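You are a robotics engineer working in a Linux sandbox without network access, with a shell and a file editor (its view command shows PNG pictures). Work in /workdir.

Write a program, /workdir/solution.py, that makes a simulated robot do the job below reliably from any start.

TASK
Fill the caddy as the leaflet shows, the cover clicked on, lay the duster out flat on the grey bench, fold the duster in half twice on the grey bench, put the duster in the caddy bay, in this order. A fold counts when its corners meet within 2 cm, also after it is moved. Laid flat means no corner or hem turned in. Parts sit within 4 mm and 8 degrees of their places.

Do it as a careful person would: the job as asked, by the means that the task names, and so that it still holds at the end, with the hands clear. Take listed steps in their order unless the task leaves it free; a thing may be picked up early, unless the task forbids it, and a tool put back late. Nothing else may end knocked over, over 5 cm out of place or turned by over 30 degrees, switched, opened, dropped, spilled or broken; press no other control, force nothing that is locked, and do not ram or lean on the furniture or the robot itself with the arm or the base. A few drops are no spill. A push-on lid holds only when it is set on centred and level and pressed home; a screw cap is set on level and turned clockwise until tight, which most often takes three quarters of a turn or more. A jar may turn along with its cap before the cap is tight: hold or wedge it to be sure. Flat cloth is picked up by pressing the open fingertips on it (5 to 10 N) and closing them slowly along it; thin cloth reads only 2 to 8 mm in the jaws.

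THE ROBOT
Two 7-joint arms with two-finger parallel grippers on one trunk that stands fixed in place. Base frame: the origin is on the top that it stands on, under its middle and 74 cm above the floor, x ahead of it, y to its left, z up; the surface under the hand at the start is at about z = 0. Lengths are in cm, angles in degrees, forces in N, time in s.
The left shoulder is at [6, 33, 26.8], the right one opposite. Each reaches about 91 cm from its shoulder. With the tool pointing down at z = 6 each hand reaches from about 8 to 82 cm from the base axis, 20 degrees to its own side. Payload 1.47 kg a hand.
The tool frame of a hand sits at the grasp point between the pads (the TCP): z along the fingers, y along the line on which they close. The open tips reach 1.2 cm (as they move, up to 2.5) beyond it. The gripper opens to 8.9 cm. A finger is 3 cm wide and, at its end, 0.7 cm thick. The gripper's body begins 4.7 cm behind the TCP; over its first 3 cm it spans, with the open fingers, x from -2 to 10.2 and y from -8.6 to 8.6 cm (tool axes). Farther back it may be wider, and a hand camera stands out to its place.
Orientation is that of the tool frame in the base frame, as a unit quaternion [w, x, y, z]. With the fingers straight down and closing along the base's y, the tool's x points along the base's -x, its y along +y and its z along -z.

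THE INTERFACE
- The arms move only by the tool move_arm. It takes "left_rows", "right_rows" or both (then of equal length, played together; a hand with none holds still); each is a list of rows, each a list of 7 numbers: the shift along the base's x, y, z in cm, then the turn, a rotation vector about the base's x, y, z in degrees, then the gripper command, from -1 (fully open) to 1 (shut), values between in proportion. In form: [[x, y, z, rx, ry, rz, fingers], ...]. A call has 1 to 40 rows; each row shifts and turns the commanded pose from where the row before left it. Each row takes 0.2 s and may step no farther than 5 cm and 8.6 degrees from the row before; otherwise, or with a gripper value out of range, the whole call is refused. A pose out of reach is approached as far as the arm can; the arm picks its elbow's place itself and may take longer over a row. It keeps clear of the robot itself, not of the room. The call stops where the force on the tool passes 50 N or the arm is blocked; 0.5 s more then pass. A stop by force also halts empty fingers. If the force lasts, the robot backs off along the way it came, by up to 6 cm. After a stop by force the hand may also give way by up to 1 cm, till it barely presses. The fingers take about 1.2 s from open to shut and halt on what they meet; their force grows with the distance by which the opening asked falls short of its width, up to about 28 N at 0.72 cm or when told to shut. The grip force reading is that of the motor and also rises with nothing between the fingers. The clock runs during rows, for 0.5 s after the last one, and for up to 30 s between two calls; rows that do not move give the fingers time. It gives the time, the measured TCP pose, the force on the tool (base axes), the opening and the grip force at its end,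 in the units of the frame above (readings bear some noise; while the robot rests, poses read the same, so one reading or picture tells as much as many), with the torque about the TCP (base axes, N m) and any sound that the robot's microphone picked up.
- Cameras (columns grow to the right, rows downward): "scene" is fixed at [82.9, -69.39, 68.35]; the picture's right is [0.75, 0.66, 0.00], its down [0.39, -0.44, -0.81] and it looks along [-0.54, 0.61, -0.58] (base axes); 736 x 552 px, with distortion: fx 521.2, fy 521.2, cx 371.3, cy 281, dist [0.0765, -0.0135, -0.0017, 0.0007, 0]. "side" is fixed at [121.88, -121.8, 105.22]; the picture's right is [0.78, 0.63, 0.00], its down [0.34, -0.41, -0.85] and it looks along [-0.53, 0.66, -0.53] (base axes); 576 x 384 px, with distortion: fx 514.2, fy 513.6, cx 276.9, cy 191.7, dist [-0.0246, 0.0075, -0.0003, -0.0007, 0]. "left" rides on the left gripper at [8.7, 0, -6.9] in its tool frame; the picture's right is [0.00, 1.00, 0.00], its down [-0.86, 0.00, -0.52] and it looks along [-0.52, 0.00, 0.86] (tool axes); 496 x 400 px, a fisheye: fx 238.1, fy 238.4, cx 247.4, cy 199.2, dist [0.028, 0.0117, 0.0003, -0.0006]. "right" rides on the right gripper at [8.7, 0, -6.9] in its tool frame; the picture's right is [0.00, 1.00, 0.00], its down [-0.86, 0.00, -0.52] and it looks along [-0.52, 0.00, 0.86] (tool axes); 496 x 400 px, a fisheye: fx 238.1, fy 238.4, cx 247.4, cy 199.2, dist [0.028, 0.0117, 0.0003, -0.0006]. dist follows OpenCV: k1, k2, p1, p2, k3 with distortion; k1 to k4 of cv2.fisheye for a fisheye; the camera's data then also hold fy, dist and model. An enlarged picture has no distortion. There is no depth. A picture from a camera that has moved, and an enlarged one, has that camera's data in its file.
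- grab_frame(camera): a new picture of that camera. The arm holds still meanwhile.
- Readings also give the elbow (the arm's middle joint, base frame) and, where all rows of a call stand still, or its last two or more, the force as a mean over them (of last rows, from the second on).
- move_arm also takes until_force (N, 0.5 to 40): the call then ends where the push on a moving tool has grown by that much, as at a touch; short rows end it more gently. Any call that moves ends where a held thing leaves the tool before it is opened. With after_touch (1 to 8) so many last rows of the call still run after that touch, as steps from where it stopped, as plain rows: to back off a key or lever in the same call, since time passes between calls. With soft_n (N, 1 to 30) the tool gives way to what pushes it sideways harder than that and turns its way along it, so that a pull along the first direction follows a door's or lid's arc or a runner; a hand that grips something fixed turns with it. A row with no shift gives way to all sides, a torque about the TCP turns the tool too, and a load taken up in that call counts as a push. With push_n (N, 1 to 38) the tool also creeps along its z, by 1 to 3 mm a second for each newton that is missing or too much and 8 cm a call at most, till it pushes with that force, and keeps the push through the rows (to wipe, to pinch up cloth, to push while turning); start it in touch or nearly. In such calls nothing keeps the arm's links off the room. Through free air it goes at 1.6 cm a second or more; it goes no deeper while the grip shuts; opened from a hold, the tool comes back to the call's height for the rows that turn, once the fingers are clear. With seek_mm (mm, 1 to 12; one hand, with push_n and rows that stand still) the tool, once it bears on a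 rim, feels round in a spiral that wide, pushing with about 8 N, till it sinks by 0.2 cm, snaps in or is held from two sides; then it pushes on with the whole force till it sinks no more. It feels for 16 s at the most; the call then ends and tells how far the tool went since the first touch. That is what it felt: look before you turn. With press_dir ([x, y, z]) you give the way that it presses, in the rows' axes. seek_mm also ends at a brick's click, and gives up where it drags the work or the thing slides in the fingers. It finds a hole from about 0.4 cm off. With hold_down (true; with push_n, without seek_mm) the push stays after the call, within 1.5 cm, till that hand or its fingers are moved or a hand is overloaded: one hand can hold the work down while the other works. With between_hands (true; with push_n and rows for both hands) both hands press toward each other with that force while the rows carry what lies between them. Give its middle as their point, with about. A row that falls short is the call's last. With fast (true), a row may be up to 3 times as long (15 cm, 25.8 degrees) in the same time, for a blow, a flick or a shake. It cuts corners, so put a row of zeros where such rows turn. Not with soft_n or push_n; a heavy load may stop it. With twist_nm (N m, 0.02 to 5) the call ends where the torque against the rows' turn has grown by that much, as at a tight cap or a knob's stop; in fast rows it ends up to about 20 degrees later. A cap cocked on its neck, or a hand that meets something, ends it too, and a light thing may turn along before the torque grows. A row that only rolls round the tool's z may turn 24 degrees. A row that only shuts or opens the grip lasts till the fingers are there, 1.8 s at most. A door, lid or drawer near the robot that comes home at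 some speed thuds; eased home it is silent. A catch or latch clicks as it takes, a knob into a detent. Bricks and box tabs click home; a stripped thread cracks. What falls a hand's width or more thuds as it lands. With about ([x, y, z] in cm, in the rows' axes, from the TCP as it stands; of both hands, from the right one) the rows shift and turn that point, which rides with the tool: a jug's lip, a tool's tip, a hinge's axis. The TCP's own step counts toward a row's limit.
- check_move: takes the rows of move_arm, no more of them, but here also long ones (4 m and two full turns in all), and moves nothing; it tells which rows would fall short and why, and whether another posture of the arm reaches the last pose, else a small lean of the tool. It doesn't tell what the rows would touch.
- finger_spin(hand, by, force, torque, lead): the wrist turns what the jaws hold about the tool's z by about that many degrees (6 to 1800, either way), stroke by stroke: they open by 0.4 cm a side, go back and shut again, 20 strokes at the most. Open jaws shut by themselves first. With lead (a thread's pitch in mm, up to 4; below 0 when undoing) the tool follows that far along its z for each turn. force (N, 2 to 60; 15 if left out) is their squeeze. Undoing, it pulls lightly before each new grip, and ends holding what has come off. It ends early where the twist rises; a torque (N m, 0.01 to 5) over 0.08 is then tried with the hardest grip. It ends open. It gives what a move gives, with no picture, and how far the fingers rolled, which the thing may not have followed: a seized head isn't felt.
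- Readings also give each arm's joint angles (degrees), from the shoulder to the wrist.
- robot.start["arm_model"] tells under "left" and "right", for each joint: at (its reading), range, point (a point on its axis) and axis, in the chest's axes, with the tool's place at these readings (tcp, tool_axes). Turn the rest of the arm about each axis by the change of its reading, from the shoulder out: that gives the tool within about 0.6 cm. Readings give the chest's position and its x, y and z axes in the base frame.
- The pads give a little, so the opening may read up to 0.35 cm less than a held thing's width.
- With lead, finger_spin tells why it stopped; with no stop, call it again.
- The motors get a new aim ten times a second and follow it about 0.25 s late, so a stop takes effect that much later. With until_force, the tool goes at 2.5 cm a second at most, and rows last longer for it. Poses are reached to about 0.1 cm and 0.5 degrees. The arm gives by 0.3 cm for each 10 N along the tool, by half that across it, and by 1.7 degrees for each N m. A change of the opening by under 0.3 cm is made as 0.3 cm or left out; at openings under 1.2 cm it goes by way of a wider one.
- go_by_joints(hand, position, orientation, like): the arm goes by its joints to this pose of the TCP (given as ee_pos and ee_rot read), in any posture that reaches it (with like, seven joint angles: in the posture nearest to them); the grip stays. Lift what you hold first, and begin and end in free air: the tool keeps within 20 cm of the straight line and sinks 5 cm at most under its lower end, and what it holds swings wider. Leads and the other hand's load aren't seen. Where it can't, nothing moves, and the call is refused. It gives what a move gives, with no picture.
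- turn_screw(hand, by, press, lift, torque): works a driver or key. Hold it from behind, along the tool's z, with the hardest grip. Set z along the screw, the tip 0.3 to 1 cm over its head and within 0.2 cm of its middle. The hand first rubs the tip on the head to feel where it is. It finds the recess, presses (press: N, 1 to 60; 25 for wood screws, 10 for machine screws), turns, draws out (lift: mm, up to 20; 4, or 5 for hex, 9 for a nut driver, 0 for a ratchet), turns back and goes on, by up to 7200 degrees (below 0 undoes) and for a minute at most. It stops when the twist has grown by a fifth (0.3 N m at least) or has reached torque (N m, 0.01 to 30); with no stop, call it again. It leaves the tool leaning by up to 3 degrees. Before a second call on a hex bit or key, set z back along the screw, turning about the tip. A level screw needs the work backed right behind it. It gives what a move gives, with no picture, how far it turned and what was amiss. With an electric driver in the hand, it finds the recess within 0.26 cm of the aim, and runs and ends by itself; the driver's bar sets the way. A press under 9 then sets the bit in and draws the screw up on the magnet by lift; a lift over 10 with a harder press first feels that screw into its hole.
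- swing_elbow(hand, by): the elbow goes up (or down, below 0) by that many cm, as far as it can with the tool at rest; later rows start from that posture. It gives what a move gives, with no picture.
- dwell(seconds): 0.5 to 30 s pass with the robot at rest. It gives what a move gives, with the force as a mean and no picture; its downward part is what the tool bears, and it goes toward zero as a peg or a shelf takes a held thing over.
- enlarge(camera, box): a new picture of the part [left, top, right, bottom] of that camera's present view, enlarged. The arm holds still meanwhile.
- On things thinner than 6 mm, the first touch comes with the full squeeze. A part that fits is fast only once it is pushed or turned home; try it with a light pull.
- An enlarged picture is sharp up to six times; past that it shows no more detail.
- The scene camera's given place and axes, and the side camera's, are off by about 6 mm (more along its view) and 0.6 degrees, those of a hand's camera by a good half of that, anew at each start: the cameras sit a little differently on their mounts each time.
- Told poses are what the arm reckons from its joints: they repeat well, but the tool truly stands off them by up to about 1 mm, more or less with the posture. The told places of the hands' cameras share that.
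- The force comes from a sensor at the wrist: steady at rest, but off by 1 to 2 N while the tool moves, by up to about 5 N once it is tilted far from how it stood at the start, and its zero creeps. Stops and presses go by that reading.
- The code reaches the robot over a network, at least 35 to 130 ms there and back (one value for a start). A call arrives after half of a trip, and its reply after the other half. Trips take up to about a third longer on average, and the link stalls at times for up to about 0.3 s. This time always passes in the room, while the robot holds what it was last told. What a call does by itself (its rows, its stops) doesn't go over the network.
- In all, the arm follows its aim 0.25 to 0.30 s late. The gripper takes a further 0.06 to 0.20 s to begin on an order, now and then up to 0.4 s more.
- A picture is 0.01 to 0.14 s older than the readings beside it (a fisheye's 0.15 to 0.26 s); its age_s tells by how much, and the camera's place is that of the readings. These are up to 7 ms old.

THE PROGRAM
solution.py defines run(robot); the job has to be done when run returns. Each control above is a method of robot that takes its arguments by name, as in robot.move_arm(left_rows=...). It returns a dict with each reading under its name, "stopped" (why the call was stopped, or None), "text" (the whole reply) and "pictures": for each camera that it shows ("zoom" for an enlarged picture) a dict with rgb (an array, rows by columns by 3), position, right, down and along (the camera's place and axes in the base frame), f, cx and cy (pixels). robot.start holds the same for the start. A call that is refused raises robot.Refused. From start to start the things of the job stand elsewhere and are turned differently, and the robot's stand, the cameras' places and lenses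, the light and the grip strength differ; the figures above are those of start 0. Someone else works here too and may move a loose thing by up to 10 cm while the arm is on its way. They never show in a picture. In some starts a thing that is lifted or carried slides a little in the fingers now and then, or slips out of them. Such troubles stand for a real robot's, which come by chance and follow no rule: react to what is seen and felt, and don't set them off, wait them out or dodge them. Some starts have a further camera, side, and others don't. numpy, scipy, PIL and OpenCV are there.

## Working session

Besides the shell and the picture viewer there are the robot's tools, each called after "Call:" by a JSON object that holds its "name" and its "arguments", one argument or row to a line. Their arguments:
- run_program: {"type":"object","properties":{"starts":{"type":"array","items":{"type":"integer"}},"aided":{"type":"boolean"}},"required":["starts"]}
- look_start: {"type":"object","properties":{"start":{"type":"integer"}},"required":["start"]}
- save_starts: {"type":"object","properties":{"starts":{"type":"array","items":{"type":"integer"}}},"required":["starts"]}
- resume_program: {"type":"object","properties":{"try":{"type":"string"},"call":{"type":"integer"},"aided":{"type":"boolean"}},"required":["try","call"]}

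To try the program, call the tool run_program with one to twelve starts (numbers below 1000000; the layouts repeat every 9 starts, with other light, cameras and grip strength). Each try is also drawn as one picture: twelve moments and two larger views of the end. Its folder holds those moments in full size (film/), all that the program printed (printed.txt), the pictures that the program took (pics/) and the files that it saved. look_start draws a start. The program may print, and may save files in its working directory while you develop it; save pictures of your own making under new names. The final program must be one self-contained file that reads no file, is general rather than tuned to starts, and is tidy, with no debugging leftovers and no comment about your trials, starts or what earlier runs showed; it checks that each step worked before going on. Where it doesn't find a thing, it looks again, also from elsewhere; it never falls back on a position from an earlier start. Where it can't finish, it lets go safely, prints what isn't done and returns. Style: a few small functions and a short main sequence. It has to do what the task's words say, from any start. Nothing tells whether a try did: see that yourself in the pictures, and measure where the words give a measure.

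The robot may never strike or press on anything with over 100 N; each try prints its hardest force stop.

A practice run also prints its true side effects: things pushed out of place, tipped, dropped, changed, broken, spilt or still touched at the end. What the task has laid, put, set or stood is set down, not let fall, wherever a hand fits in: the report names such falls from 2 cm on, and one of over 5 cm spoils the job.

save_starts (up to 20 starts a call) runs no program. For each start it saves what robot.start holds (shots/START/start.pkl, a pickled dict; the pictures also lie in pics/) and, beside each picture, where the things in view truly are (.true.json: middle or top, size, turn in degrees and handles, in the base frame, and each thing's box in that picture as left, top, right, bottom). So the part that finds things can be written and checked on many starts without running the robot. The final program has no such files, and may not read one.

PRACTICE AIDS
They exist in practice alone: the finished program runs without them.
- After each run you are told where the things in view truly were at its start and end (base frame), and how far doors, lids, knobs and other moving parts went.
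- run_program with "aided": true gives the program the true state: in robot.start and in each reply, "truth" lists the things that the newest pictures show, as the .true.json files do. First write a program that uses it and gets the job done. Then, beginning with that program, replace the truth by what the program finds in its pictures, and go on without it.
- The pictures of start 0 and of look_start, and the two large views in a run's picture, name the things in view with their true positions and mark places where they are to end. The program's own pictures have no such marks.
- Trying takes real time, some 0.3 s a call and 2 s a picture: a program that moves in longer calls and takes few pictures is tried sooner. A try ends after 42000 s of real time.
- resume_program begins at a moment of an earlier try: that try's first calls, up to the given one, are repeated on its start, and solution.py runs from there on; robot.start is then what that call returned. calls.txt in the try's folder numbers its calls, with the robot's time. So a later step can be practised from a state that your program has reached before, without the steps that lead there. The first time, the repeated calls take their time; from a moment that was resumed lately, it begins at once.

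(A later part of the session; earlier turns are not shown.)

```bash
cd /workdir; cat src/c_sight.py src/d_things.py src/e_eyes.py
```

```text
# ---------------------------------------------------------------- pictures

# Hue, its spread and the least strength of each colour, after balancing on the grey bench.
COLOURS = {'red': (0, 11, .33), 'orange': (20, 8.5, .35), 'wood': (33, 7, .18), 'yellow': (46, 9, .3),
           'green': (148, 26, .04), 'teal': (179, 13, .23), 'blue': (203, 12, .27)}


class View:
    """A hand camera's picture. The fix is that camera's shift and turn on its mount."""

    def __init__(self, picture, hand, fix):
        self.picture, self.hand, self.fix = picture, hand, fix
        self.origin = np.array(picture['position'])
        self.axes = np.array([picture['right'], picture['down'], picture['along']])
        rgb = cv2.GaussianBlur(picture['rgb'].astype(np.float32), (0, 0), .8) + 4
        grey = rgb[(rgb.min(2) > .7 * rgb.max(2)) & (rgb.max(2) > 40)]
        if len(grey):
            rgb /= np.median(grey / grey.mean(1, keepdims=True), axis=0)
        self.rgb, self.maps = rgb, {}

    def local(self, points):
        return ((points - self.origin) @ self.axes.T - self.fix[:3]) @ turn(self.fix[3:], 1)

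    def project(self, points):
        ray, picture = self.local(points), self.picture
        scale = 1 / np.maximum(ray[..., 2], 1e-3)
        if picture.get('model') == 'fisheye':
            aside = np.hypot(ray[..., 0], ray[..., 1]) + 1e-9
            angle = np.arctan2(aside, ray[..., 2])
            scale = angle * np.polyval([*picture['dist'][::-1], 1], angle ** 2) / aside
        focus = picture['f'], picture.get('fy', picture['f'])
        return ray[..., :2] * scale[..., None] * focus + (picture['cx'], picture['cy'])

    def likeness(self, colour):
        """A picture that is higher by about 1 where it has this colour."""
        if colour not in self.maps:
            red, green, blue = np.moveaxis(self.rgb, 2, 0)
            if colour == 'white':
                self.maps[colour] = 3.5 * np.log(self.rgb.min(2)) - np.clip(11 * np.log(green / red), 0, 1)
            elif colour == 'dark':
                self.maps[colour] = np.clip(1.6 * np.log(np.median(green) / self.rgb.max(2)) - .8, 0, 1)
            elif colour == 'felt':
                self.maps[colour] = -2.2 * np.log(self.rgb.max(2)) - 2 * self.likeness('red')
            else:
                hue, spread, strength = COLOURS[colour]
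                tint = (red - (green + blue) / 2 + .866j * (green - blue)) / self.rgb.max(2) / np.exp(1j * np.radians(hue))
                self.maps[colour] = (np.clip(tint.real / strength - .5, 0, 1)
                                     * np.clip(2.5 - 2 * np.abs(np.angle(tint, deg=True)) / spread, 0, 1))
        return self.maps[colour]

    def read(self, colour, pixels):
        """The likeness at these pixels, NaN outside the picture."""
        return map_coordinates(self.likeness(colour), [pixels[..., 1], pixels[..., 0]], order=1, cval=np.nan)


class Piece:
    """A convex solid of one colour, in the frame of the thing that it belongs to."""

    def __init__(self, colour, points):
        self.colour, self.points, self.hull = colour, np.array(points), ConvexHull(points)
        self.middle = self.points.mean(0)

    def outline(self, eye):
        """Evenly spaced points on the outline that the eye sees, and its outward normals."""
        front = self.hull.equations @ [*eye, 1] > 0
        facet, corner = np.nonzero(front[:, None] & ~front[self.hull.neighbors])
        start, end = (self.points[self.hull.simplices[facet, corner - k]] for k in (1, 2))
        normals = np.cross(end - start, start - eye)
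        lengths = np.linalg.norm(normals, axis=1) / np.linalg.norm(start - eye, axis=1)
        normals = unit(normals * np.sign((normals * (start - self.middle)).sum(1, keepdims=True)))
        marks = np.r_[0, np.cumsum(lengths)]
        count = int(12 * np.sqrt(marks[-1]))
        share, edge = np.modf(np.interp((np.arange(count) + .5) * marks[-1] / count, marks, np.arange(len(marks))))
        edge = edge.astype(int)
        return start[edge] + share[:, None] * (end - start)[edge], normals[edge]

    def met(self, eye, points):
        """How far along the ray to each point it enters this piece (1 at the point, inf if never)."""
        near, far = self.hull.equations @ [*eye, 1], np.c_[points, np.ones(len(points))] @ self.hull.equations.T
        share = near / (near - far + 1e-12)
        enter, leave = np.where(near > far, share, -np.inf).max(1), np.where(near > far, np.inf, share).min(1)
        return np.where(enter < leave, enter, np.inf)


def barrel(colour, *rings, x=0, y=0):
    return Piece(colour, [radius * heading(a) + (x, y, z) for radius, z in rings for a in range(0, 360, 15)])


def block(colour, length, width, low, high, x=0, y=0):
    return Piece(colour, list(product((x - length / 2, x + length / 2), (y - width / 2, y + width / 2), (low, high))))


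def edges(view, pieces, pose, span):
    """Looks across a thing's outline, span cm each way, for the edges in the picture.

    Gives the outline's points and normals, the edges' offsets from them, and how clear the edges are.
    """
    p, axes = pose
    eye, found = (view.origin - p) @ axes, []
    step = max(.025, .6 * np.linalg.norm(eye) / view.picture['f'], span / 25)
    count = int(np.ceil(span / step))
    offsets = step * np.arange(-count - 3, count + 4)
    for piece in pieces:
        points, normals = piece.outline(eye)
        seen = np.ones(len(points), bool)
        for other in pieces:
            if other is not piece:
                seen &= other.met(eye, points + .15 * normals) > (9 if other.colour == piece.colour else .985)
        points, normals = p + points[seen] @ axes.T, normals[seen] @ axes.T
        line = view.read(piece.colour, view.project(points[:, None] + offsets[:, None] * normals[:, None]))
        drop = sum(weight * (line[:, 3 - k:-3 - k] - line[:, 3 + k:][:, :2 * count + 1])
                   for k, weight in ((1, .25), (2, .45), (3, .3)))
        best = np.argmax(np.nan_to_num(drop) * (1 - .4 * (offsets[3:-3] / offsets[-4]) ** 2), 1)
        found.append(np.c_[points, normals, offsets[3:-3][best], np.clip(drop[np.arange(len(best)), best], 0, 1)])
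    found = np.concatenate(found)
    found = found[np.isfinite(found[:, 7])]
    return found[:, :3], found[:, 3:6], found[:, 6], found[:, 7]


def fit(views, pieces, pose, loose, spans, fixes=()):
    """Moves a pose, and the cameras' fixes if given, till the outlines lie on the pictures' edges.

    loose tells how freely it may shift along and turn about x, y and z. Gives the pose and a score up to 1.
    """
    p, axes = pose
    slack = np.r_[loose, [.3, .3, .3, .35, .35, .35] * len(fixes)]
    moved = np.r_[np.zeros(6), np.ravel(fixes)]
    for span in spans:
        rows, gaps, weights = [], [], []
        centre = p + axes @ pieces[0].middle
        for view in views:
            points, normals, offsets, clear = edges(view, pieces, (p, axes), span)
            levers = np.radians(np.cross(points - centre, normals))
            camera = -np.c_[normals @ view.axes.T, np.radians(np.cross(points - view.origin, normals)) @ view.axes.T]
            rows.append(np.hstack([normals, levers] + [camera * (fix is view.fix) for fix in fixes]))
            gaps.append(offsets)
            weights.append(clear ** 2)
        rows, gaps, weights = map(np.concatenate, (rows, gaps, weights))
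        change, noise = np.zeros(len(slack)), .05 + span / 4
        for _ in range(5):
            trust = weights / (noise ** 2 + (gaps - rows @ change) ** 2) / 5
            change = np.linalg.solve((rows.T * trust) @ rows + np.diag(slack ** -2.), (rows.T * trust) @ gaps - moved / slack ** 2)
        moved += change
        axes = turn(change[3:6], 1) @ axes
        p = centre + change[:3] - axes @ pieces[0].middle
        for k, fix in enumerate(fixes, 1):
            fix[:] = moved[6 * k:6 * k + 6]
    clear = np.concatenate([edges(view, pieces, (p, axes), spans[-1] / 2)[3] for view in views])
    return (p, axes), clear.sum() / max(len(clear), 20)


def spots(views, piece, around, radius, heights):
    """The places where two views agree on a patch of a piece's colour and size, each with its long direction."""
    size = np.median(np.ptp(piece.points, axis=0)) / 2
    step = np.clip(size / 2.5, .3, 1.5)
    across = np.arange(-radius, radius, step)
    grid = np.stack(np.meshgrid(around[0] + across, around[1] + across, heights, indexing='ij'), -1)
    cuts = np.array([view.read(piece.colour, view.project(grid)) for view in views])
    seen = np.isfinite(cuts)
    cuts = np.where(seen, cuts, np.median(cuts[seen]) if seen.any() else 0)
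    inner, outer = (gaussian_filter(cuts, (0, k * size / step, k * size / step, 0)) for k in (.5, 1.3))
    votes, shared = np.sort((inner - outer) * seen, 0)[-2], np.sort(cuts, 0)[-2]
    while votes.max() > .08:
        best = np.unravel_index(votes.argmax(), votes.shape)
        away = grid - grid[best]
        distance = np.linalg.norm(away, axis=3)
        patch = away[(distance < np.ptp(piece.points, axis=0).max() * .8) & (shared > shared[best] - .5)]
        yield grid[best], bearing(np.linalg.eigh(np.cov(patch[:, :2].T, bias=True))[1][:, 1])
        votes[distance < 2.5 * size] = 0

# ---------------------------------------------------------------- things

def marker(colour):
    """The cap, and as much of the barrel as shows above a socket."""
    return [barrel(colour, (.68, 7.4), (.68, 11.1), (.5, 11.25)), barrel('white', (.66, 3.4), (.66, 7.4))]


# Each thing stands on its frame's origin, and is looked for by its first piece.
SHAPES = {
    'caddy': [block('teal', 28.05, 20.05, 0, .6), block('teal', 20.1, 20.1, 0, 2.55, x=4.05),
              barrel('teal', (2.42, .6), (2.42, 3.9), x=-10, y=6.85),
              barrel('orange', (1.1, .6), (1.1, 4.05), x=-8, y=1.2)],
    'board': [block('wood', 8.4, 2.9, .9, 3.75, x=4.3, y=5), block('green', 20, 20, .2, .9)],
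    'bottle': [barrel('blue', (1.87, 0), (1.87, 8.25), (1.3, 8.55)), barrel('white', (1.1, 8.55), (1.1, 9.8), (.67, 11.4))],
    'cover': [barrel('white', (1.45, 3.3), (1.45, 3.35))],
    'black marker': marker('dark'),
    'orange marker': marker('orange'),
    'eraser': [block('red', 6.9, 3.55, .7, 3.15), block('felt', 6.9, 3.5, 0, .7)],
}
# The ways in which a thing can lie besides upright, as turns about its x and y.
TUMBLES = {'bottle': [(0, 90)], 'black marker': [(0, 90)], 'orange marker': [(0, 90)],
           'eraser': [(90, 0), (180, 0), (0, 90)]}
# The score from which a fit counts.
SURE = {'caddy': .55, 'board': .45, 'bottle': .5, 'cover': .82, 'black marker': .53, 'orange marker': .53, 'eraser': .47}
FLAT = (3, 3, .01, .01, .01, 20)
LEVEL = (2, 2, 2, .01, .01, 20)
FREE = (2, 2, 2, 20, 20, 20)


def find(views, name, around, radius):
    """The pose of a thing that best fits the views, and its score."""
    pieces, best = SHAPES[name], (None, 0)
    spans = np.geomspace(max(np.ptp(piece.points) for piece in pieces) / 4 + .3, .2, 7)
    fixed = name in ('caddy', 'board')
    heights = pieces[0].middle[2:] if fixed else np.arange(.7, 13)
    for place, long_way in islice(spots(views, pieces[0], around, radius, heights), 12 if pieces[0].colour == 'dark' else 5):
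        for tumble, yaw, loose in product([(0, 0)] + TUMBLES.get(name, []), (long_way, long_way + 180),
                                          [FLAT] if fixed else [LEVEL, FREE]):
            axes = turn(UP, yaw) @ turn((*tumble, 0), 1)
            pose, score = fit(views, pieces, (place - axes @ pieces[0].middle, axes), loose, spans)
            if min((pose[0] + piece.points @ pose[1].T)[:, 2].min() for piece in pieces) < -.7:
                continue
            if score - .04 * (loose is FREE) > best[1]:
                best = pose, score - .04 * (loose is FREE)
    return best


def posts_of(name, pose):
    """Posts that cover a thing."""
    for piece in SHAPES[name]:
        points = pose[0] + piece.points @ pose[1].T
        ways = np.linalg.eigh(np.cov(points[:, :2].T))[1]
        radius, length = np.ptp(points[:, :2] @ ways, axis=0) / 2
        if points[:, 2].max() > 1:
            for along in np.linspace(radius - length, length - radius, round(2 * length / radius - 1)):
                yield *points.mean(0)[:2] + along * ways[:, 1], radius, points[:, 2].max()


class Eyes:
    """Looks with the hands' cameras, and keeps the poses of the things found."""

    def __init__(self, rig):
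        self.rig, self.poses, self.looks = rig, {}, 0
        self.duster, self.trailed = np.array([30., 0, 0]), np.zeros(3)
        self.fix = {h: np.zeros(6) for h in HANDS}
        self.first = {h: (rig.pose(h), self.shoot(h)) for h in HANDS}

    def shoot(self, hand, target=None, span=None):
        """The hand camera's whole view, or an enlarged one of span cm round a target."""
        if span is None:
            return View(self.rig.robot.grab_frame(camera=hand)['pictures'][hand], hand, self.fix[hand])
        (then, first), now = self.first[hand], self.rig.pose(hand)
        point, size = then[0] + then[1] @ now[1].T @ (target - now[0]), np.array(first.rgb.shape[1::-1])
        half = min(first.picture['f'] * np.arctan(span / 2 / np.linalg.norm(point - first.origin)), size[1] / 2 - 10)
        middle = np.clip(first.project(point), half, size - 1 - half)
        box = np.r_[middle - half, middle + half].astype(int).tolist()
        return View(self.rig.robot.enlarge(camera=hand, box=box)['pictures']['zoom'], hand, self.fix[hand])

    def look(self, target, span=None, count=2, hands=HANDS, distance=38):
        """Views of a place from different sides, and from others at each call."""
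        views, taken, self.looks = [], [], self.looks + 1
        for _ in range(count):
            options = []
            for hand, yaw, tilt in product(hands, range(0, 360, 30), (-10, 10, 30)):
                axes = down(yaw, tilt)
                p = target - axes @ ((8.7, 0, -6.9) + distance * np.array([-.33, 0, .945]))
                cost = (sum(3 * max(0, heading(yaw) @ heading(other) + .5) for other in taken) + (tilt + 10) / 30
                        + heading(yaw) @ heading(137 * self.looks) / 3)
                if p[0] > 12 and abs(p[1]) < 55:
                    options.append((cost, {hand: [(p, axes, OPEN)]}, hand, yaw))
            _, _, hand, yaw = self.rig.take_up(options)
            taken.append(yaw)
            views.append(self.shoot(hand, target, span))
        return views

    def note(self, name, pose):
        self.poses[name], self.rig.posts[name] = pose, list(posts_of(name, pose))

    def survey(self):
        """Finds the caddy and the board, and from the caddy's outline how the cameras sit on the hands."""
        views = [view for hand, y in zip(HANDS, (20, -20))
                 for view in self.look(np.array([33, y, 0]), hands=[hand], distance=50)]
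        for name in ('caddy', 'board'):
            pose, score = find(views, name, (35, 0), 65)
            if score < SURE[name] / 2:
                raise Setback(f'the {name} is not in sight')
            self.note(name, pose)
        pose = self.poses['caddy']
        views = [view for hand in HANDS for view in self.look(pose[0], 42, 3, [hand])]
        pose, score = fit(views, SHAPES['caddy'], pose, FLAT, [1.5, 1, .6, .3, .2, .15], list(self.fix.values()))
        if score < SURE['caddy']:
            raise Setback('the caddy is not clear to see')
        self.note('caddy', pose)
        self.search('board', [], [self.poses['board'][0]])
        return True

    def spot(self, names, place):
        """Looks round a place, notes those of the things that lie there, and tells which they are."""
        views = self.look(at_height(place, 3), 36)
        fits = {name: find(views, name, place, 17) for name in names}
        found = [name for name in names if fits[name][1] > SURE[name]]
        for name in found:
            self.note(name, fits[name][0])
        return found

    def search(self, name, others, places):
        """Looks for a thing at likely places, then all over the bench."""
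        grid = sorted(product((18, 38, 58), range(-40, 41, 20)), key=lambda p: np.hypot(*(p - places[0][:2])))
        for place in places * 2 + grid:
            try:
                if name in self.spot([name, *others], place):
                    return
            except (Setback, self.rig.robot.Refused):
                continue
        raise Setback(f'the {name} is not to be found')

    def review_caddy(self):
        """Looks at the caddy's seats and notes where it now stands. Gives the views."""
        pose = self.poses['caddy']
        views = self.look(pose[0] + pose[1] @ (-8, 0, 4), 38)
        pose, score = fit(views, SHAPES['caddy'], pose, FLAT, [3, 2, 1, .6, .3, .2, .15])
        if score > SURE['caddy']:
            self.note('caddy', pose)
        else:
            self.search('caddy', [], [pose[0]])
        return views

    def confirm(self, hand, name):
        """Checks from where the hand is that a thing has stayed in its place."""
        pieces, (p, axes) = SHAPES[name], self.poses[name]
        view = self.shoot(hand, p + axes @ pieces[0].middle, 12 + np.ptp(pieces[0].points))
        pose, score = fit([view], pieces, (p, axes), FLAT, [1, .6, .3, .2])
        if score < .3 or np.linalg.norm(pose[0] - p) > .65:
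            raise Setback(f'the {name} has moved')
```

```bash
cd /workdir; cat src/f_parts.py src/z_main.py
```

```text
# ---------------------------------------------------------------- filling the caddy

# In the leaflet's order: the grip's height on the upright part, how much of its foot the fingers leave free,
# its seat in the caddy, and what it goes onto.
Part = namedtuple('Part', 'grip foot seat onto')
PARTS = {'bottle': Part(7.1, .4, (-10, 6.9, .6), 'caddy'),
         'cover': Part(3.1, .3, (-10, 6.9, 9.15), 'bottle'),
         'black marker': Part(9, .1, (-12.35, 1.2, .6), 'caddy'),
         'orange marker': Part(9, .1, (-8, 1.2, .6), 'caddy'),
         'eraser': Part(1.9, 1.5, (-9.9, -5.6, .6), 'caddy')}
# What shows of a part in its seat.
SEATED = {**SHAPES, 'eraser': [block('red', 6.9, 3.55, 1.2, 3.15)]}
TILTS = sorted({side * tilt for side in (1, -1) for tilt in (0, 20, 35, 45, 55, 65, 90, 110, 135, 160)})
STILL = [0] * 7
GRIPPED = .8


def seat(eyes, name):
    p, axes = eyes.poses['caddy']
    return p + axes @ PARTS[name].seat, axes @ turn(UP, 90)


def slant(axes):
    """The angle in radians by which the z of some axes is off straight down."""
    return np.arccos(np.clip(-axes[2, 2], -1, 1))


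def depth(name, axes, point):
    """How far a part that is turned so reaches below one of its points."""
    return max(point @ axes[2], *(((point - piece.points) @ axes[2]).max() for piece in SHAPES[name]))


def passes(rig, name, feet, reach):
    """Whether a part whose foot takes this way clears all that stands about."""
    way = np.concatenate([np.linspace(*leg, 40) for leg in zip(feet, feet[1:])])
    posts = np.array([post for other, posts in rig.posts.items() if other != name for post in posts])
    aside = np.linalg.norm(way[:, None, :2] - posts[:, :2], axis=2) - posts[:, 2]
    return not ((aside < reach + .8) & (way[:, 2:] < posts[:, 3] + .5)).any()


def grasps(name, start, end, grip):
    """The ways to hold a part that is turned so at the start and the end: tool axes in its frame, TCP and width."""
    for yaw, tilt in product(range(0, 360, 90 if name == 'eraser' else 15), TILTS):
        hold = down(yaw, tilt)
        ups = start[2] @ hold, end[2] @ hold
        if ups[0][2] < -.6 and ups[1][2] < -.4 and max(abs(ups[0][1]), abs(ups[1][1])) < (.4 if name == 'eraser' else .2):
            width = round(np.ptp(SHAPES[name][0].points @ hold[:, 1]), 1)
            deepest = min((PARTS[name].foot + 1.5 * abs(up[0]) - depth(name, axes, grip)) / up[2]
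                          for up, axes in zip(ups, (start, end)))
            yield hold, grip - max(tip_length(width) - deepest, 0) * hold[:, 2], width


def transfers(rig, name, pose, goal, spins):
    """The strokes that could take a part from a pose to a goal, which may be spun about its own axis."""
    body, upright = SHAPES[name][0], min(pose[1][2, 2], goal[1][2, 2]) > .9
    grip = PARTS[name].grip * UP if upright else body.middle
    for (hold, tcp, width), level in product(grasps(name, pose[1], goal[1], grip), (9, 15)):
        first, start = pose[1] @ hold, pose[0] + pose[1] @ tcp
        back, opening = first[:, 2] / first[2, 2], min(width + 1.7, OPEN)
        hanging = max(depth(name, axes, tcp) for _, axes in (pose, goal))
        lifted = start + 4 * UP
        high = lifted + max(level + hanging - lifted[2], 0) * back
        feet = np.array([lifted, high, at_height(goal[0] + goal[1] @ tcp, high[2])]) - (pose[1] @ tcp if upright else hanging * UP)
        if not passes(rig, name, feet[1 - upright:], np.ptp(body.points[:, :2]) / 2 if upright else hanging + 2):
            continue
        pick = [(start + rise * back, first, opening) for rise in (max(HOVER - start[2], 9), 5.5, 0)]
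        for hand, spin in product(HANDS, spins):
            axes = goal[1] @ turn(UP, spin)
            end, last = goal[0] + axes @ tcp, axes @ hold
            swing = Rotation.from_matrix(last @ first.T).magnitude()
            path = pick + [(lifted, first, width), (high, first, width), (at_height(end, high[2]), last, width),
                           (end, last, width), (end - 6 * last[:, 2], last, opening)]
            if swing < 3:
                yield 1.6 * slant(first) + .8 * slant(last) + swing / 3 + level / 20 + width, {hand: path}, hand


def rests(rig, eyes, name):
    """Free places on the board and in the bay, and the poses in which a part could be put down there."""
    body = SHAPES[name][0]
    tumbles = [(0, 90)] if 'marker' in name else [(0, 0), (0, 90)] + [(0, -90), (90, 0), (-90, 0)] * (name == 'eraser')
    places = ('board', (-4, -4, .9)), ('board', (4, -4, .9)), ('caddy', (6, 0, .6))
    for tumble, (thing, place), yaw in product(tumbles, places, range(0, 360, 45)):
        place, axes = eyes.poses[thing][0] + eyes.poses[thing][1] @ place, turn(UP, yaw) @ turn((*tumble, 0), 1)
        if thing == 'caddy' or passes(rig, name, [place, place], 4):
            yield place + depth(name, axes, body.middle) * UP - axes @ body.middle, axes


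def plan_transfer(rig, eyes, name, ignore):
    """The strokes that take a part to its seat or else to a rest from where it can get there, and where they take it."""
    (p, axes), goal = eyes.poses[name], seat(eyes, name)
    spins = range(0, 360, 180 if name == 'eraser' else 30)
    if name != 'eraser' and axes[2, 2] < .9:
        axes = turn(UP, bearing(axes[:, 2])) @ lean(0, 180 - np.degrees(slant(axes)))
    options = list(transfers(rig, name, (p, axes), goal, spins))
    if rig.choose(options, ignore):
        return options, None
    for rest in rests(rig, eyes, name):
        options = list(transfers(rig, name, (p, axes), rest, [0]))
        if rig.choose(options, ignore) and rig.choose(transfers(rig, name, rest, goal, spins), ignore):
            return options, rest
    raise Setback(f'no safe way to take the {name}')


def pick(rig, eyes, name, hand, path):
    """Closes the fingers on a part, looking on the way whether it's still there. Gives the rest of the path."""
    _, near, grasp, *onward = path
    eyes.confirm(hand, name)
    rig.move({hand: [near]})
    eyes.confirm(hand, name)
    rig.move({hand: [grasp]}, .5, until_force=5)
    short = (rig.pose(hand)[0] - grasp[0]) @ grasp[1]
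    if np.linalg.norm(short) > 1.3:
        raise Setback(f'the fingers met something above the {name}')
    rig.grip([hand], 0)
    if abs(rig.width(hand) - onward[0][2]) > .6:
        raise Setback(f'the {name} is not in the fingers')
    return [(p + short[2] * axes[:, 2], axes, 0) for p, axes, _ in (grasp, *onward)]


def insert(rig, hand, waypoint):
    """Lowers a part till it bears, and feels for the hole if that is too high."""
    p, axes, _ = waypoint
    for force in (4, 6):
        rig.move({hand: [(p - 1.5 * UP, axes, 0)]}, .4, GRIPPED, until_force=force)
        if rig.pose(hand)[0][2] < p[2] + .5:
            return
    rig.play({hand: [STILL] * 3}, push_n=10, seek_mm=5, press_dir=[0, 0, -1])


def transfer(rig, eyes, name):
    """Takes a part to its seat; if the way there is spoilt, it is put back."""
    ignore = name, 'caddy', PARTS[name].onto
    options, rest = plan_transfer(rig, eyes, name, ignore)
    _, stroke, hand = rig.take_up(options, ignore)
    grasp, lifted, high, over, placed, _ = pick(rig, eyes, name, hand, stroke[hand])
    try:
        rig.move({hand: [lifted, high, over]}, least=GRIPPED)
        if not rest and over[1][2, 2] < -.8:
            eyes.confirm(hand, 'caddy')
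    except Setback:
        if rig.width(hand) > GRIPPED:
            rig.move({hand: [high, lifted]}, least=GRIPPED)
            insert(rig, hand, grasp)
        raise
    rig.sounds = ''
    insert(rig, hand, placed)
    rig.grip([hand], stroke[hand][-1][2])
    rig.move({hand: stroke[hand][-1:]})
    eyes.note(name, rest or seat(eyes, name))
    if rest:
        raise Setback(f'the {name} needs another grip')


def press_cover(rig, eyes):
    """Presses on the cover with the shut fingertips, ever harder, unless or until it is heard to snap on."""
    def clicked():
        return rig.sounds.rfind('snap') > rig.sounds.rfind('pop')

    if clicked():
        return
    top = seat(eyes, 'cover')[0] + 3.4 * UP
    options = []
    for hand, yaw, tilt in product(HANDS, range(0, 360, 30), (0, 15)):
        axes = down(yaw, tilt)
        tips = top + 1.5 * np.sign(tilt) * axes[:, 0]
        options.append((tilt / 5, {hand: [by_tips(tips + rise * UP, axes, 0) for rise in (7, 1)]}, hand))
    _, stroke, hand = rig.take_up(options, ignore=('cover', 'bottle'))
    eyes.confirm(hand, 'caddy')
    rig.move(stroke)
    for force in (10, 18, 26, 33, 38):
        if not clicked():
            rig.play({hand: [STILL] * 8}, push_n=force, press_dir=[0, 0, -1])
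    rig.rise()
    if not clicked() or not seated(eyes, 'cover'):
        raise Setback('the cover has not clicked on')


def seated(eyes, name):
    """Looks whether a part is in its seat."""
    views = eyes.review_caddy()
    pose, score = fit(views, SEATED[name], seat(eyes, name), LEVEL, [.6, .4, .25, .15])
    return score > .5 and np.abs(pose[0] - seat(eyes, name)[0]).max() < .5


def stow(rig, eyes, name):
    """Puts one part in its seat and looks whether it is there. On a later go it first looks where it has got to."""
    again = rig.whim > 0
    under_hand = min((rig.pose(hand)[0] for hand in HANDS), key=lambda p: p[2])
    if not (again and seated(eyes, name)):
        if again or name not in eyes.poses:
            places = [eyes.poses[thing][0] for thing in (name, 'board', 'caddy') if thing in eyes.poses]
            eyes.search(name, list(PARTS)[list(PARTS).index(name) + 1:], [under_hand] * again + places)
        transfer(rig, eyes, name)
        if not seated(eyes, name):
            raise Setback(f'the {name} is not in its seat')
    eyes.note(name, seat(eyes, name))
    if name == 'cover':
        press_cover(rig, eyes)
    return True


# ---------------------------------------------------------------- the job

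def persist(rig, what, tries, step, *arguments):
    """Repeats a step till it tells that it is done, letting go after each setback."""
    rig.whim = 0
    for _ in range(tries):
        try:
            if step(*arguments):
                return True
            rig.whim = 0
        except (Setback, rig.robot.Refused) as setback:
            print(f'Setback ({what}): {setback}')
            rig.whim += 1
            rig.let_go()
    print(f'Not done: {what}')
    return False


def fill_caddy(rig, eyes):
    return (persist(rig, 'finding the caddy and the board', 4, eyes.survey)
            and all(persist(rig, f'placing the {name}', 8, stow, rig, eyes, name) for name in PARTS))


def run(robot):
    rig = Rig(robot)
    eyes = Eyes(rig)
    if fill_caddy(rig, eyes):
        persist(rig, 'folding and stowing the duster', 20, tend_duster, rig, eyes, [])
```

```bash
cd /workdir; cat src/g_duster.py src/h_fold.py
```

```text
# ---------------------------------------------------------------- seeing the duster

SIDE = 29.6
PITCH = .25


def evenly(points):
    """Points PITCH cm apart round a closed line."""
    points = np.vstack([points, points[:1]])
    marks = np.r_[0, np.cumsum(np.linalg.norm(np.diff(points, axis=0), axis=1))]
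    return np.stack([np.interp(np.arange(0, marks[-1], PITCH), marks, values) for values in points.T], 1)


def trace(views, around, radius):
    """The outline, on the bench, of the largest yellow patch that the views agree on."""
    across = np.arange(-radius, radius, radius / 250)
    grid = np.stack(np.meshgrid(around[0] + across, around[1] + across, [.3]), -1)[:, :, 0]
    cuts = []
    for view in views:
        ray = view.local(grid)
        above_fingers = ray[..., 1] < .16 * ray[..., 2]
        cuts.append(np.where(above_fingers, view.read('yellow', view.project(grid)), np.nan))
    mask = (np.fmin.reduce(cuts) > .5) & (np.isfinite(cuts).sum(0) > 1)
    lines = cv2.findContours(mask.astype(np.uint8), cv2.RETR_EXTERNAL, cv2.CHAIN_APPROX_NONE)[0]
    line = max(lines, key=cv2.contourArea, default=[])
    if len(line) * radius / 250 < SIDE:
        return None
    return evenly(gaussian_filter(grid[line[::-1, 0, 1], line[::-1, 0, 0]] * (1, 1, 0), (1, 0), mode='wrap'))


def middle(outline):
    return (outline.min(0) + outline.max(0)) / 2


def see_duster(eyes):
    """The duster's outline, counter-clockwise, and the views. It is looked for where it was last, then all over."""
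    for place in [eyes.duster, eyes.duster, (30, 0, 0), (35, 30, 0), (30, -30, 0)]:
        for _ in range(3):
            views = eyes.look(np.array(place), 52, 3, distance=48)
            outline = trace(views, place, 30)
            if outline is None:
                break
            seen_whole = np.linalg.norm(outline - place, axis=1).max() < 25
            place = eyes.duster = middle(outline)
            if seen_whole:
                return outline, views
    raise Setback('the duster is not to be found')


def box_of(outline, along):
    """The corners of the quadrangle that an outline follows, and how far it strays from it.

    They run counter-clockwise; the side from the first to the second is the one that faces along the direction.
    """
    corners = np.c_[cv2.boxPoints(cv2.minAreaRect(outline[:, :2].astype(np.float32))), np.zeros(4)]
    corners = np.roll(corners, -np.argmax(unit(corners + np.roll(corners, -1, 0) - 2 * corners.mean(0)) @ along), 0)
    for band in (2, 1):
        sides = []
        for start, end in zip(corners, np.roll(corners, -1, 0)):
            way = unit(end - start)
            share, off = (outline - start) @ way / np.linalg.norm(end - start), (outline - start) @ np.cross(way, UP)
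            near = outline[(np.abs(share - .5) < .45) & (np.abs(off) < band), :2]
            if len(near) < 10:
                return corners, np.inf
            dx, dy, x, y = cv2.fitLine(near, cv2.DIST_HUBER, .2, .01, .01)[:, 0]
            sides.append(np.cross((x, y, 1), (x + dx, y + dy, 1)))
        corners = np.cross(np.roll(sides, 1, 0), sides)
        corners = corners / corners[:, 2:] * (1, 1, 0)
    apart = np.linalg.norm(evenly(corners)[:, None] - outline, axis=2)
    return corners, max(apart.min(0).max(), apart.min(1).max())


def creasing(views, corners):
    """How strongly dark lines, as of a hem that is turned back, show on top of the twice folded duster."""
    shares = np.linspace(0, 1, 150)[:, None]
    grid = np.linspace(corners[0] + shares * (corners[1] - corners[0]), corners[3] + shares * (corners[2] - corners[3]), 150)
    strengths = []
    for view in views:
        columns, rows = view.project(grid + 2.5 * UP).T
        shade = map_coordinates(np.log(view.rgb[..., :2].sum(2)), [rows, columns], order=1, mode='nearest')
        strengths.append(np.percentile((gaussian_filter(shade, 3.5) - gaussian_filter(shade, 1))[25:-25, 25:-25], 99.5))
    return np.median(strengths)


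def tips_of(outline):
    """The outline's pointed places: how like a corner each is, where it is, and the ways that its edges run."""
    def edges_at(length):
        return [unit(np.roll(outline, k * int(length / PITCH), 0) - outline) for k in (-1, 1)]

    def angles(length):
        ahead, behind = edges_at(length)
        return np.degrees(np.arctan2(np.cross(ahead, behind)[:, 2], (ahead * behind).sum(1))) % 360

    sharp, wide, ways = angles(1), angles(3), edges_at(4.5)
    blend = (sharp + wide) / 2
    for k in np.nonzero((blend == minimum_filter1d(blend, int(5 / PITCH), mode='wrap')) & (blend < 145))[0]:
        yield -(abs(sharp[k] - 95) + abs(wide[k] - 90)) / 40, outline[k], [way[k] for way in ways]


def lanes(eyes):
    """The best free squares between the things on the bench: cost, middle and direction away from the robot."""
    rims, found = {}, []
    for name, piece in (('caddy', SHAPES['caddy'][0]), ('board', SHAPES['board'][1])):
        p, axes = eyes.poses[name]
        rims[name] = evenly(p + piece.points[[0, 2, 6, 4]] @ axes.T)[::4] * (1, 1, 0)
    feet = [(*arm.shoulder[:2], 7) for arm in eyes.rig.arms.values()] + [post[:3] for post in MAST]
    rims['robot'] = np.array([(x, y, 0) + r * heading(a) for x, y, r in feet for a in range(0, 360, 30)])
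    bench = ConvexHull(np.vstack(list(rims.values()))[:, :2]).equations
    middles = np.array(list(product(range(15, 60), range(-30, 31), [0.])))
    for yaw in bearing(eyes.poses['caddy'][1][:, 0]) + np.arange(0, 360, 7.5):
        if heading(yaw)[0] < .45:
            continue
        axes = turn(UP, yaw)
        room = {name: np.abs((rim - middles[:, None]) @ axes).max(2).min(1) - SIDE / 2 for name, rim in rims.items()}
        over = (middles[:, :2] @ bench[:, :2].T + bench[:, 2] + np.abs(bench[:, :2] @ axes[:2]).sum(1) * SIDE / 2).max(1)
        cost = np.maximum(over - 3, 0) + sum(weight * np.maximum(wish - room[name], 0) for name, wish, weight in (
            ('board', 1, 3), ('caddy', 1.5, 3), ('caddy', 6, .1), ('robot', 16, .3)))
        found.append((cost.min(), middles[cost.argmin()], heading(yaw)))
    return sorted(found, key=lambda lane: lane[0])[:6]


# ---------------------------------------------------------------- handling the duster

PINCH = 4.5
BITE = .3
HELD = PINCH + BITE - .3
LAYER = .45
LOW = 1.5
SMOOTH = 4
DRAG = 23.8
LANDING = {'left': (.15, -.8, 0), 'right': (.85, -.8, 0)}
SHORT = 4.9
BAY = np.array([4, 0, .6])
# The duster's sides after no, one and two folds, and how far its outline may stray from them.
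SIZES = [((SIDE, SIDE), 1), ((30, 14.7), 2), ((14.8, 14.8), 2.3)]
OVER_RIM = [(-13, 29, 0, 0), (-13, 11, 0, 0), (-7.5, 7, 0, 0), (-2, 5.2, 0, 0), (.8, 4.4, 0, 0), (0, 3, 0, 0), (0, .8, 0, 0),
            (3.4, 1.5, 0, 8.7), (3.4, 15, 0, 8.7)]
HOLDS = list(product((1, -1), (0, -12, 12, -24, 24)))
ROLLS = {True: [(15, 0), (40, 0)], False: [(15, 0), (30, -15)]}
MILD = [hold for hold in HOLDS if abs(hold[1]) < 20]


def across(outward, side, tilt):
    """Tool axes that close along a direction, with the camera on one side or the other."""
    return down(bearing(outward) + 90 * side, tilt)


def ways_along(origin, ahead, axes, steps):
    """Waypoints for the fingertips, each given as distance ahead, height, forward lean of the wrist and opening."""
    return [by_tips(origin + far * ahead + z * UP, lean(bearing(ahead), roll) @ axes, width) for far, z, roll, width in steps]


def pinch_ways(hem, outward, hold, width=PINCH, bite=BITE):
    """Four waypoints: down onto the cloth with the outer finger just inside a hem, and up again shut."""
    return ways_along(hem - bite * outward, -outward, across(outward, *hold),
                      [(9, 18, 0, width), (width / 2, 5, 0, width), (width / 2, .5, 0, width), (width - .3, 3.5, 0, 0)])


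def set_down_ways(hem, outward, axes, z):
    """Nine waypoints that put a pinched hem down at a place, undo the pinch and stroke its pleat out."""
    return ways_along(hem - HELD * outward, outward, axes,
                      [(-1, z + 1.5, 0, 0), (0, z, 0, 0), (0, -.3, 0, 0), (2.3, z, 0, 5), (2.3, 5, 0, 5),
                       (-3.2, 5, 0, 1.3), (-3.2, .2, 0, 1.3), (0, .5, 0, 7.7), (0, 15, 0, 7.7)])


def trail_ways(hem, ahead, axes, roll):
    """Four waypoints that trail the hanging duster ahead, its lower hem coming to lie at a place."""
    return ways_along(hem, ahead, axes, [(3, 33, roll, 0), (-2, 27, roll, 0), (4, 23.3, roll, 0), (20, 6.5, 0, 0)])


def part(stroke, first, last=None):
    return {hand: path[first:last] for hand, path in stroke.items()}


def rub(rig, stroke, force):
    """Presses the fingertips on the cloth at a waypoint, and opens or shuts them along it for the next one.

    The hand shifts meanwhile, so that the inner finger stays put.
    """
    rig.move(part(stroke, 0, 1), .5, until_force=3)
    first, last = min(map(rig.width, stroke)), max(next(iter(stroke.values()))[1][2], .5)
    widths = np.r_[np.arange(first, max(last, 1.2), np.copysign(.45, last - first)), [last] * 4]
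    rows = {}
    for hand, (here, there, *_) in stroke.items():
        way = unit(at_height(there[0] - here[0], 0))
        rows[hand] = [[0, 0, 0, 0, 0, 0, here[2]]] * 7 + [
            [*way * abs(now - then) / 2 + (tip_length(now) - tip_length(then)) * UP, 0, 0, 0, now * (now > 1.2)]
            for then, now in zip(widths, widths[1:])]
    rig.play(rows, push_n=force, press_dir=[0, 0, -1])


def pinch(rig, stroke, layers):
    """Takes up so many layers of cloth by a stroke's first waypoints."""
    rig.move(part(stroke, 1, 2))
    rub(rig, part(stroke, 2), 10)
    if any(not LAYER * (layers - .5) < rig.width(hand) < 3 for hand in stroke):
        rig.grip(stroke, PINCH)
        raise Setback('the pinch missed the cloth')


def lay(rig, stroke):
    """Takes the cloth through a stroke whose last three waypoints let go of it."""
    rig.move(part(stroke, 0, -3), 1.5, LAYER / 2)
    rig.move(part(stroke, -3, -2), .4)
    rig.move(part(stroke, -2), 2)


def lay_pressed(rig, stroke):
    """Takes the cloth through a stroke, and undoes the pinch with the fingertips pressed on it."""
    rig.move(part(stroke, 0, -3), 1.5, LAYER / 2)
    rub(rig, part(stroke, -3), SMOOTH)
    rig.move(part(stroke, -1))


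def lay_smooth(rig, stroke):
    """Takes the cloth through a stroke that ends with setting its hem down."""
    lay_pressed(rig, part(stroke, 0, -4))
    lay_pressed(rig, part(stroke, -4))


def spread_paths(corner, inward, along, hem, ahead, asides):
    """The (cost, path) options for a hand that takes a corner, with the trailing at each of two distances aside."""
    for hold, later, (roll, last) in product(HOLDS, HOLDS, ROLLS[ahead[0] > 0]):
        axes = lean(bearing(ahead), last) @ across(ahead, *later)
        path = pinch_ways(corner + 1.5 * along, -inward, hold)
        path += ways_along(corner + 1.5 * along, inward, path[0][1], [(7, 13, 0, 0)])
        narrow, wide = (trail_ways(hem + aside, ahead, axes, roll) + set_down_ways(hem + aside + SIDE * ahead, ahead, axes, LOW)
                        for aside in asides)
        path = [(*wide[0][:2], PINCH)] + path[1:] + narrow + narrow[3::-1] + wide
        twist = Rotation.from_matrix(axes @ path[1][1].T).magnitude()
        if twist < 2.6:
            yield twist + 2 * (hold[0] != later[0]) + (abs(hold[1]) + abs(later[1]) + roll / 4 + abs(last)) / 40, path


def spreads(rig, squares, tips):
    """The strokes that could lay the duster out by the two ends of a hem, on the best of the squares that will do."""
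    (_, first, (onward, first_in)), (_, second, (second_in, back)) = tips
    corners = (first, first_in, onward), (second, second_in, back)
    narrow = np.linalg.norm(np.subtract(*(corner + HELD * inward + 1.5 * along for corner, inward, along in corners))) / 2
    options = []
    for (cost, place, away), sign in product(squares, (1, -1)):
        ahead, left = sign * away, np.cross(UP, away)
        if len(options) < 80 and unit(np.cross(second - first, UP)) @ ahead > -.4:
            paths = {hand: list(spread_paths(*corner, place - SIDE / 2 * ahead, ahead,
                                             np.outer([np.clip(narrow - .5, 7, 12), 14], side * left)))
                     for hand, side, corner in zip(HANDS, (1, -1), corners[::-sign])}
            options += [(cost + extra, stroke, place, ahead) for extra, stroke in rig.pairs(paths)]
    return options


def spread(rig, eyes, options):
    """Lifts the duster with both hands, pulls it taut between them and lays it out."""
    _, stroke, place, ahead = rig.take_up(options)
    pinch(rig, stroke, 1)
    eyes.duster, eyes.trailed = place, ahead
    rig.move(part(stroke, 3, 6), 2.5, LAYER / 2)
    rig.move(part(stroke, 22, 23), .4, LAYER / 2, until_force=2)
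    narrow, wide = (np.linalg.norm(stroke['left'][k][0] - stroke['right'][k][0]) for k in (5, 22))
    share = max(np.linalg.norm(rig.pose('left')[0] - rig.pose('right')[0]) - .6 - narrow, 0) / (wide - narrow)
    lay_smooth(rig, {h: [between(*ways, share) for ways in zip(path[6:18], path[23:])] for h, path in stroke.items()})


def first_fold_paths(corner, inward, along, hem, landing, away):
    """The (cost, path) options for a hand that lifts a far corner, trails the duster out upside down and doubles it back."""
    for (side, tilt), later, (roll, last) in product(HOLDS, HOLDS, ROLLS[False]):
        axes = across(away, *later)
        path = pinch_ways(corner + 1.5 * along, -inward, (side, tilt))
        path += ways_along(corner + 1.5 * along, inward, path[0][1], [(7, 13, 0, 0)])
        path += trail_ways(hem, -away, lean(bearing(-away), last) @ axes, roll)
        path += ways_along(hem, -away, axes, [(DRAG, 4, last, 0), (20.8, 6.8, last, 0), (14.3, 9, 0, 0)])
        path += ways_along(landing, -away, axes, [(8, 6.5, 0, 0)]) + set_down_ways(landing, away, axes, LOW + LAYER)
        if side == later[0]:
            yield (abs(tilt) + abs(later[1]) + roll / 4 + abs(last)) / 40, path


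def first_folds(rig, squares, corners):
    """The strokes that could fold the flat duster."""
    options = []
    for cost, place, away in squares:
        far = np.roll(corners, -np.argmax((corners + np.roll(corners, -1, 0)) @ away), 0)
        if len(options) < 80:
            paths, axes = {}, turn(UP, bearing(away))
            for hand, side, k in zip(HANDS, (1, -1), (1, 0)):
                hem = place + axes @ (12.8, side * (SIDE / 2 - 1.7), 0)
                paths[hand] = list(first_fold_paths(far[k], unit(far[3 - k] - far[k]), unit(far[1 - k] - far[k]),
                                                    hem, hem + axes @ LANDING[hand], away))
            options += [(cost + extra, stroke, away) for extra, stroke in rig.pairs(paths)]
    return options


def second_folds(corners):
    """The strokes that could fold a strip's third side onto its first, where the pinched hem flips flat as it is let go."""
    start, end = corners[2:].mean(0), corners[:2].mean(0)
    ahead = unit(end - start)
    for hand, (side, tilt), later in product(HANDS, HOLDS, (0, -12, 12)):
        axes = across(-ahead, side, tilt + later)
        path = pinch_ways(start, -ahead, (side, tilt), bite=.8)
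        path += ways_along(start, ahead, axes, [(8.6, 7, 12, 0), (15.6, 9.5, 28, 0)])
        path += ways_along(end - SHORT * ahead, ahead, axes,
                           [(-3.3, 7, 35, 0), (0, 3, 35, 0), (-.9, 3.7, 35, 3.2), (2, 7.5, 35, 3.2), (2, 15, 15, 3.2)])
        yield abs(tilt) / 25 + abs(later) / 8, {hand: path}, ahead


def fold(rig, options, layers):
    """Makes one of the folds on offer. Gives the way in which the edge that it moved comes to face."""
    _, stroke, way = rig.take_up(options)
    pinch(rig, stroke, layers)
    (lay_smooth if layers == 1 else lay)(rig, part(stroke, 3))
    return way


def sweeps(corners):
    """The strokes that could brush a turned-back hem out toward the first side."""
    ahead = np.cross(unit(corners[1] - corners[0]), UP)
    for hand, hold in product(HANDS, MILD):
        steps = [(-9, 18, 0, 1.5), (-9, 3.3, 0, 1.5), (-4, 2.8, 0, 1.5), (2.5, 2.8, 0, 1.5), (2.5, 15, 0, 1.5)]
        yield abs(hold[1]) / 12, {hand: ways_along(.4 * corners[0] + .6 * corners[1], ahead, across(ahead, *hold), steps)}


def shelvings(rig, eyes, corners):
    """The strokes that could lift the folded duster near its first corner, each with one that trails it into the bay."""
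    along = unit(corners[1] - corners[0])
    hem, outward = corners[0] + 4.2 * along, np.cross(along, UP)
    p, axes = eyes.poses['caddy']
    for hand, hold in product(HANDS, MILD):
        lift = pinch_ways(hem, outward, hold, 8.5, 1.3)
        lift += ways_along(hem, -outward, lift[0][1], [(13, 11, 0, 0), (13, 29, 0, 0)])
        options = []
        for quarter in (90, 180, 270):
            ahead = axes @ heading(quarter)
            path = ways_along(p + axes @ (BAY + turn(UP, quarter) @ (-.6, -3.1, 0)), ahead, across(ahead, *hold), OVER_RIM)
            spin = np.abs(rig.posture(hand, path[0]) - rig.posture(hand, lift[-1])).max()
            options.append((abs(hold[1]) / 12 + spin / 120, {hand: path}))
        best = rig.choose(options, ['caddy'])
        if best:
            yield best[0], {hand: lift}, best[1]


def shelve(rig, eyes, corners):
    """Carries the folded duster into the bay. Gives the turn that it got."""
    _, lift, onward = rig.take_up(shelvings(rig, eyes, corners), ['caddy'])
    pinch(rig, lift, 4)
    rig.move(part(lift, 3), 1.5, LAYER / 2)
    rig.begin(onward)
    hand, = lift
    eyes.duster = at_height(onward[hand][-1][0], 0)
    lay_pressed(rig, onward)
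    return onward[hand][0][1] @ lift[hand][0][1].T


def hem_ends(eyes, outline):
    """Pairs of the outline's pointed places, counter-clockwise, with the doubt that they are the two ends of a hem.

    The hem that trailed in the last laying is the one to trust.
    """
    tips, rated = list(tips_of(outline)), []
    for i, j in permutations(range(len(tips)), 2):
        (one, here, _), (other, there, _) = tips[i], tips[j]
        length = np.linalg.norm(there - here)
        straight = np.linalg.norm(np.linspace(here, there, 20)[:, None] - outline, axis=2).min(1).max() < 2
        passed = sum(max(0, 1 + tip[0] / 1.5) for tip in (tips * 2)[i + 1:j + len(tips) * (j < i)])
        if 14 < length < SIDE + 2:
            rated.append((3 * passed - one - other - 2 * (straight and length > SIDE - 3) + (here + there) @ eyes.trailed / 20
                          + eyes.rig.chance.random() * eyes.rig.whim / 4, (tips[i], tips[j])))
    return sorted(rated, key=lambda entry: entry[0])


def open_out(rig, eyes, outline):
    squares, options = lanes(eyes), []
    for doubt, tips in hem_ends(eyes, outline):
        if all(cost > 3 * doubt + 4 for cost, *_ in options):
            options += [(cost + 3 * doubt, *rest) for cost, *rest in spreads(rig, squares, tips)]
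    spread(rig, eyes, options)


def tend_duster(rig, eyes, folds):
    """Looks at the duster and takes it one step further; folds lists the directions of those made so far."""
    outline, views = see_duster(eyes)
    corners, stray = box_of(outline, folds[0] if folds else heading(0))
    sides, slack = SIZES[len(folds)]
    stray = max(stray, *np.abs(np.linalg.norm(corners - np.roll(corners, -1, 0), axis=1) - sides * 2))
    creased = len(folds) == 2 and creasing(views, corners) > .08
    p, axes = eyes.poses['caddy']
    if stray > slack or creased and rig.whim > 1:
        folds.clear()
        open_out(rig, eyes, outline)
    elif not folds:
        folds.append(fold(rig, first_folds(rig, lanes(eyes), corners), 1))
    elif len(folds) == 1:
        folds.append(fold(rig, second_folds(np.roll(corners, 1, 0)), 2))
    elif creased:
        rig.move(rig.take_up(sweeps(np.roll(corners, 1, 0)), ['caddy'])[1], 1.5)
        raise Setback('a hem was turned back')
    elif np.abs((outline - p) @ axes - BAY).max() > 9.7:
        folds[0] = shelve(rig, eyes, corners) @ folds[0]
    else:
        return True
    return False
```

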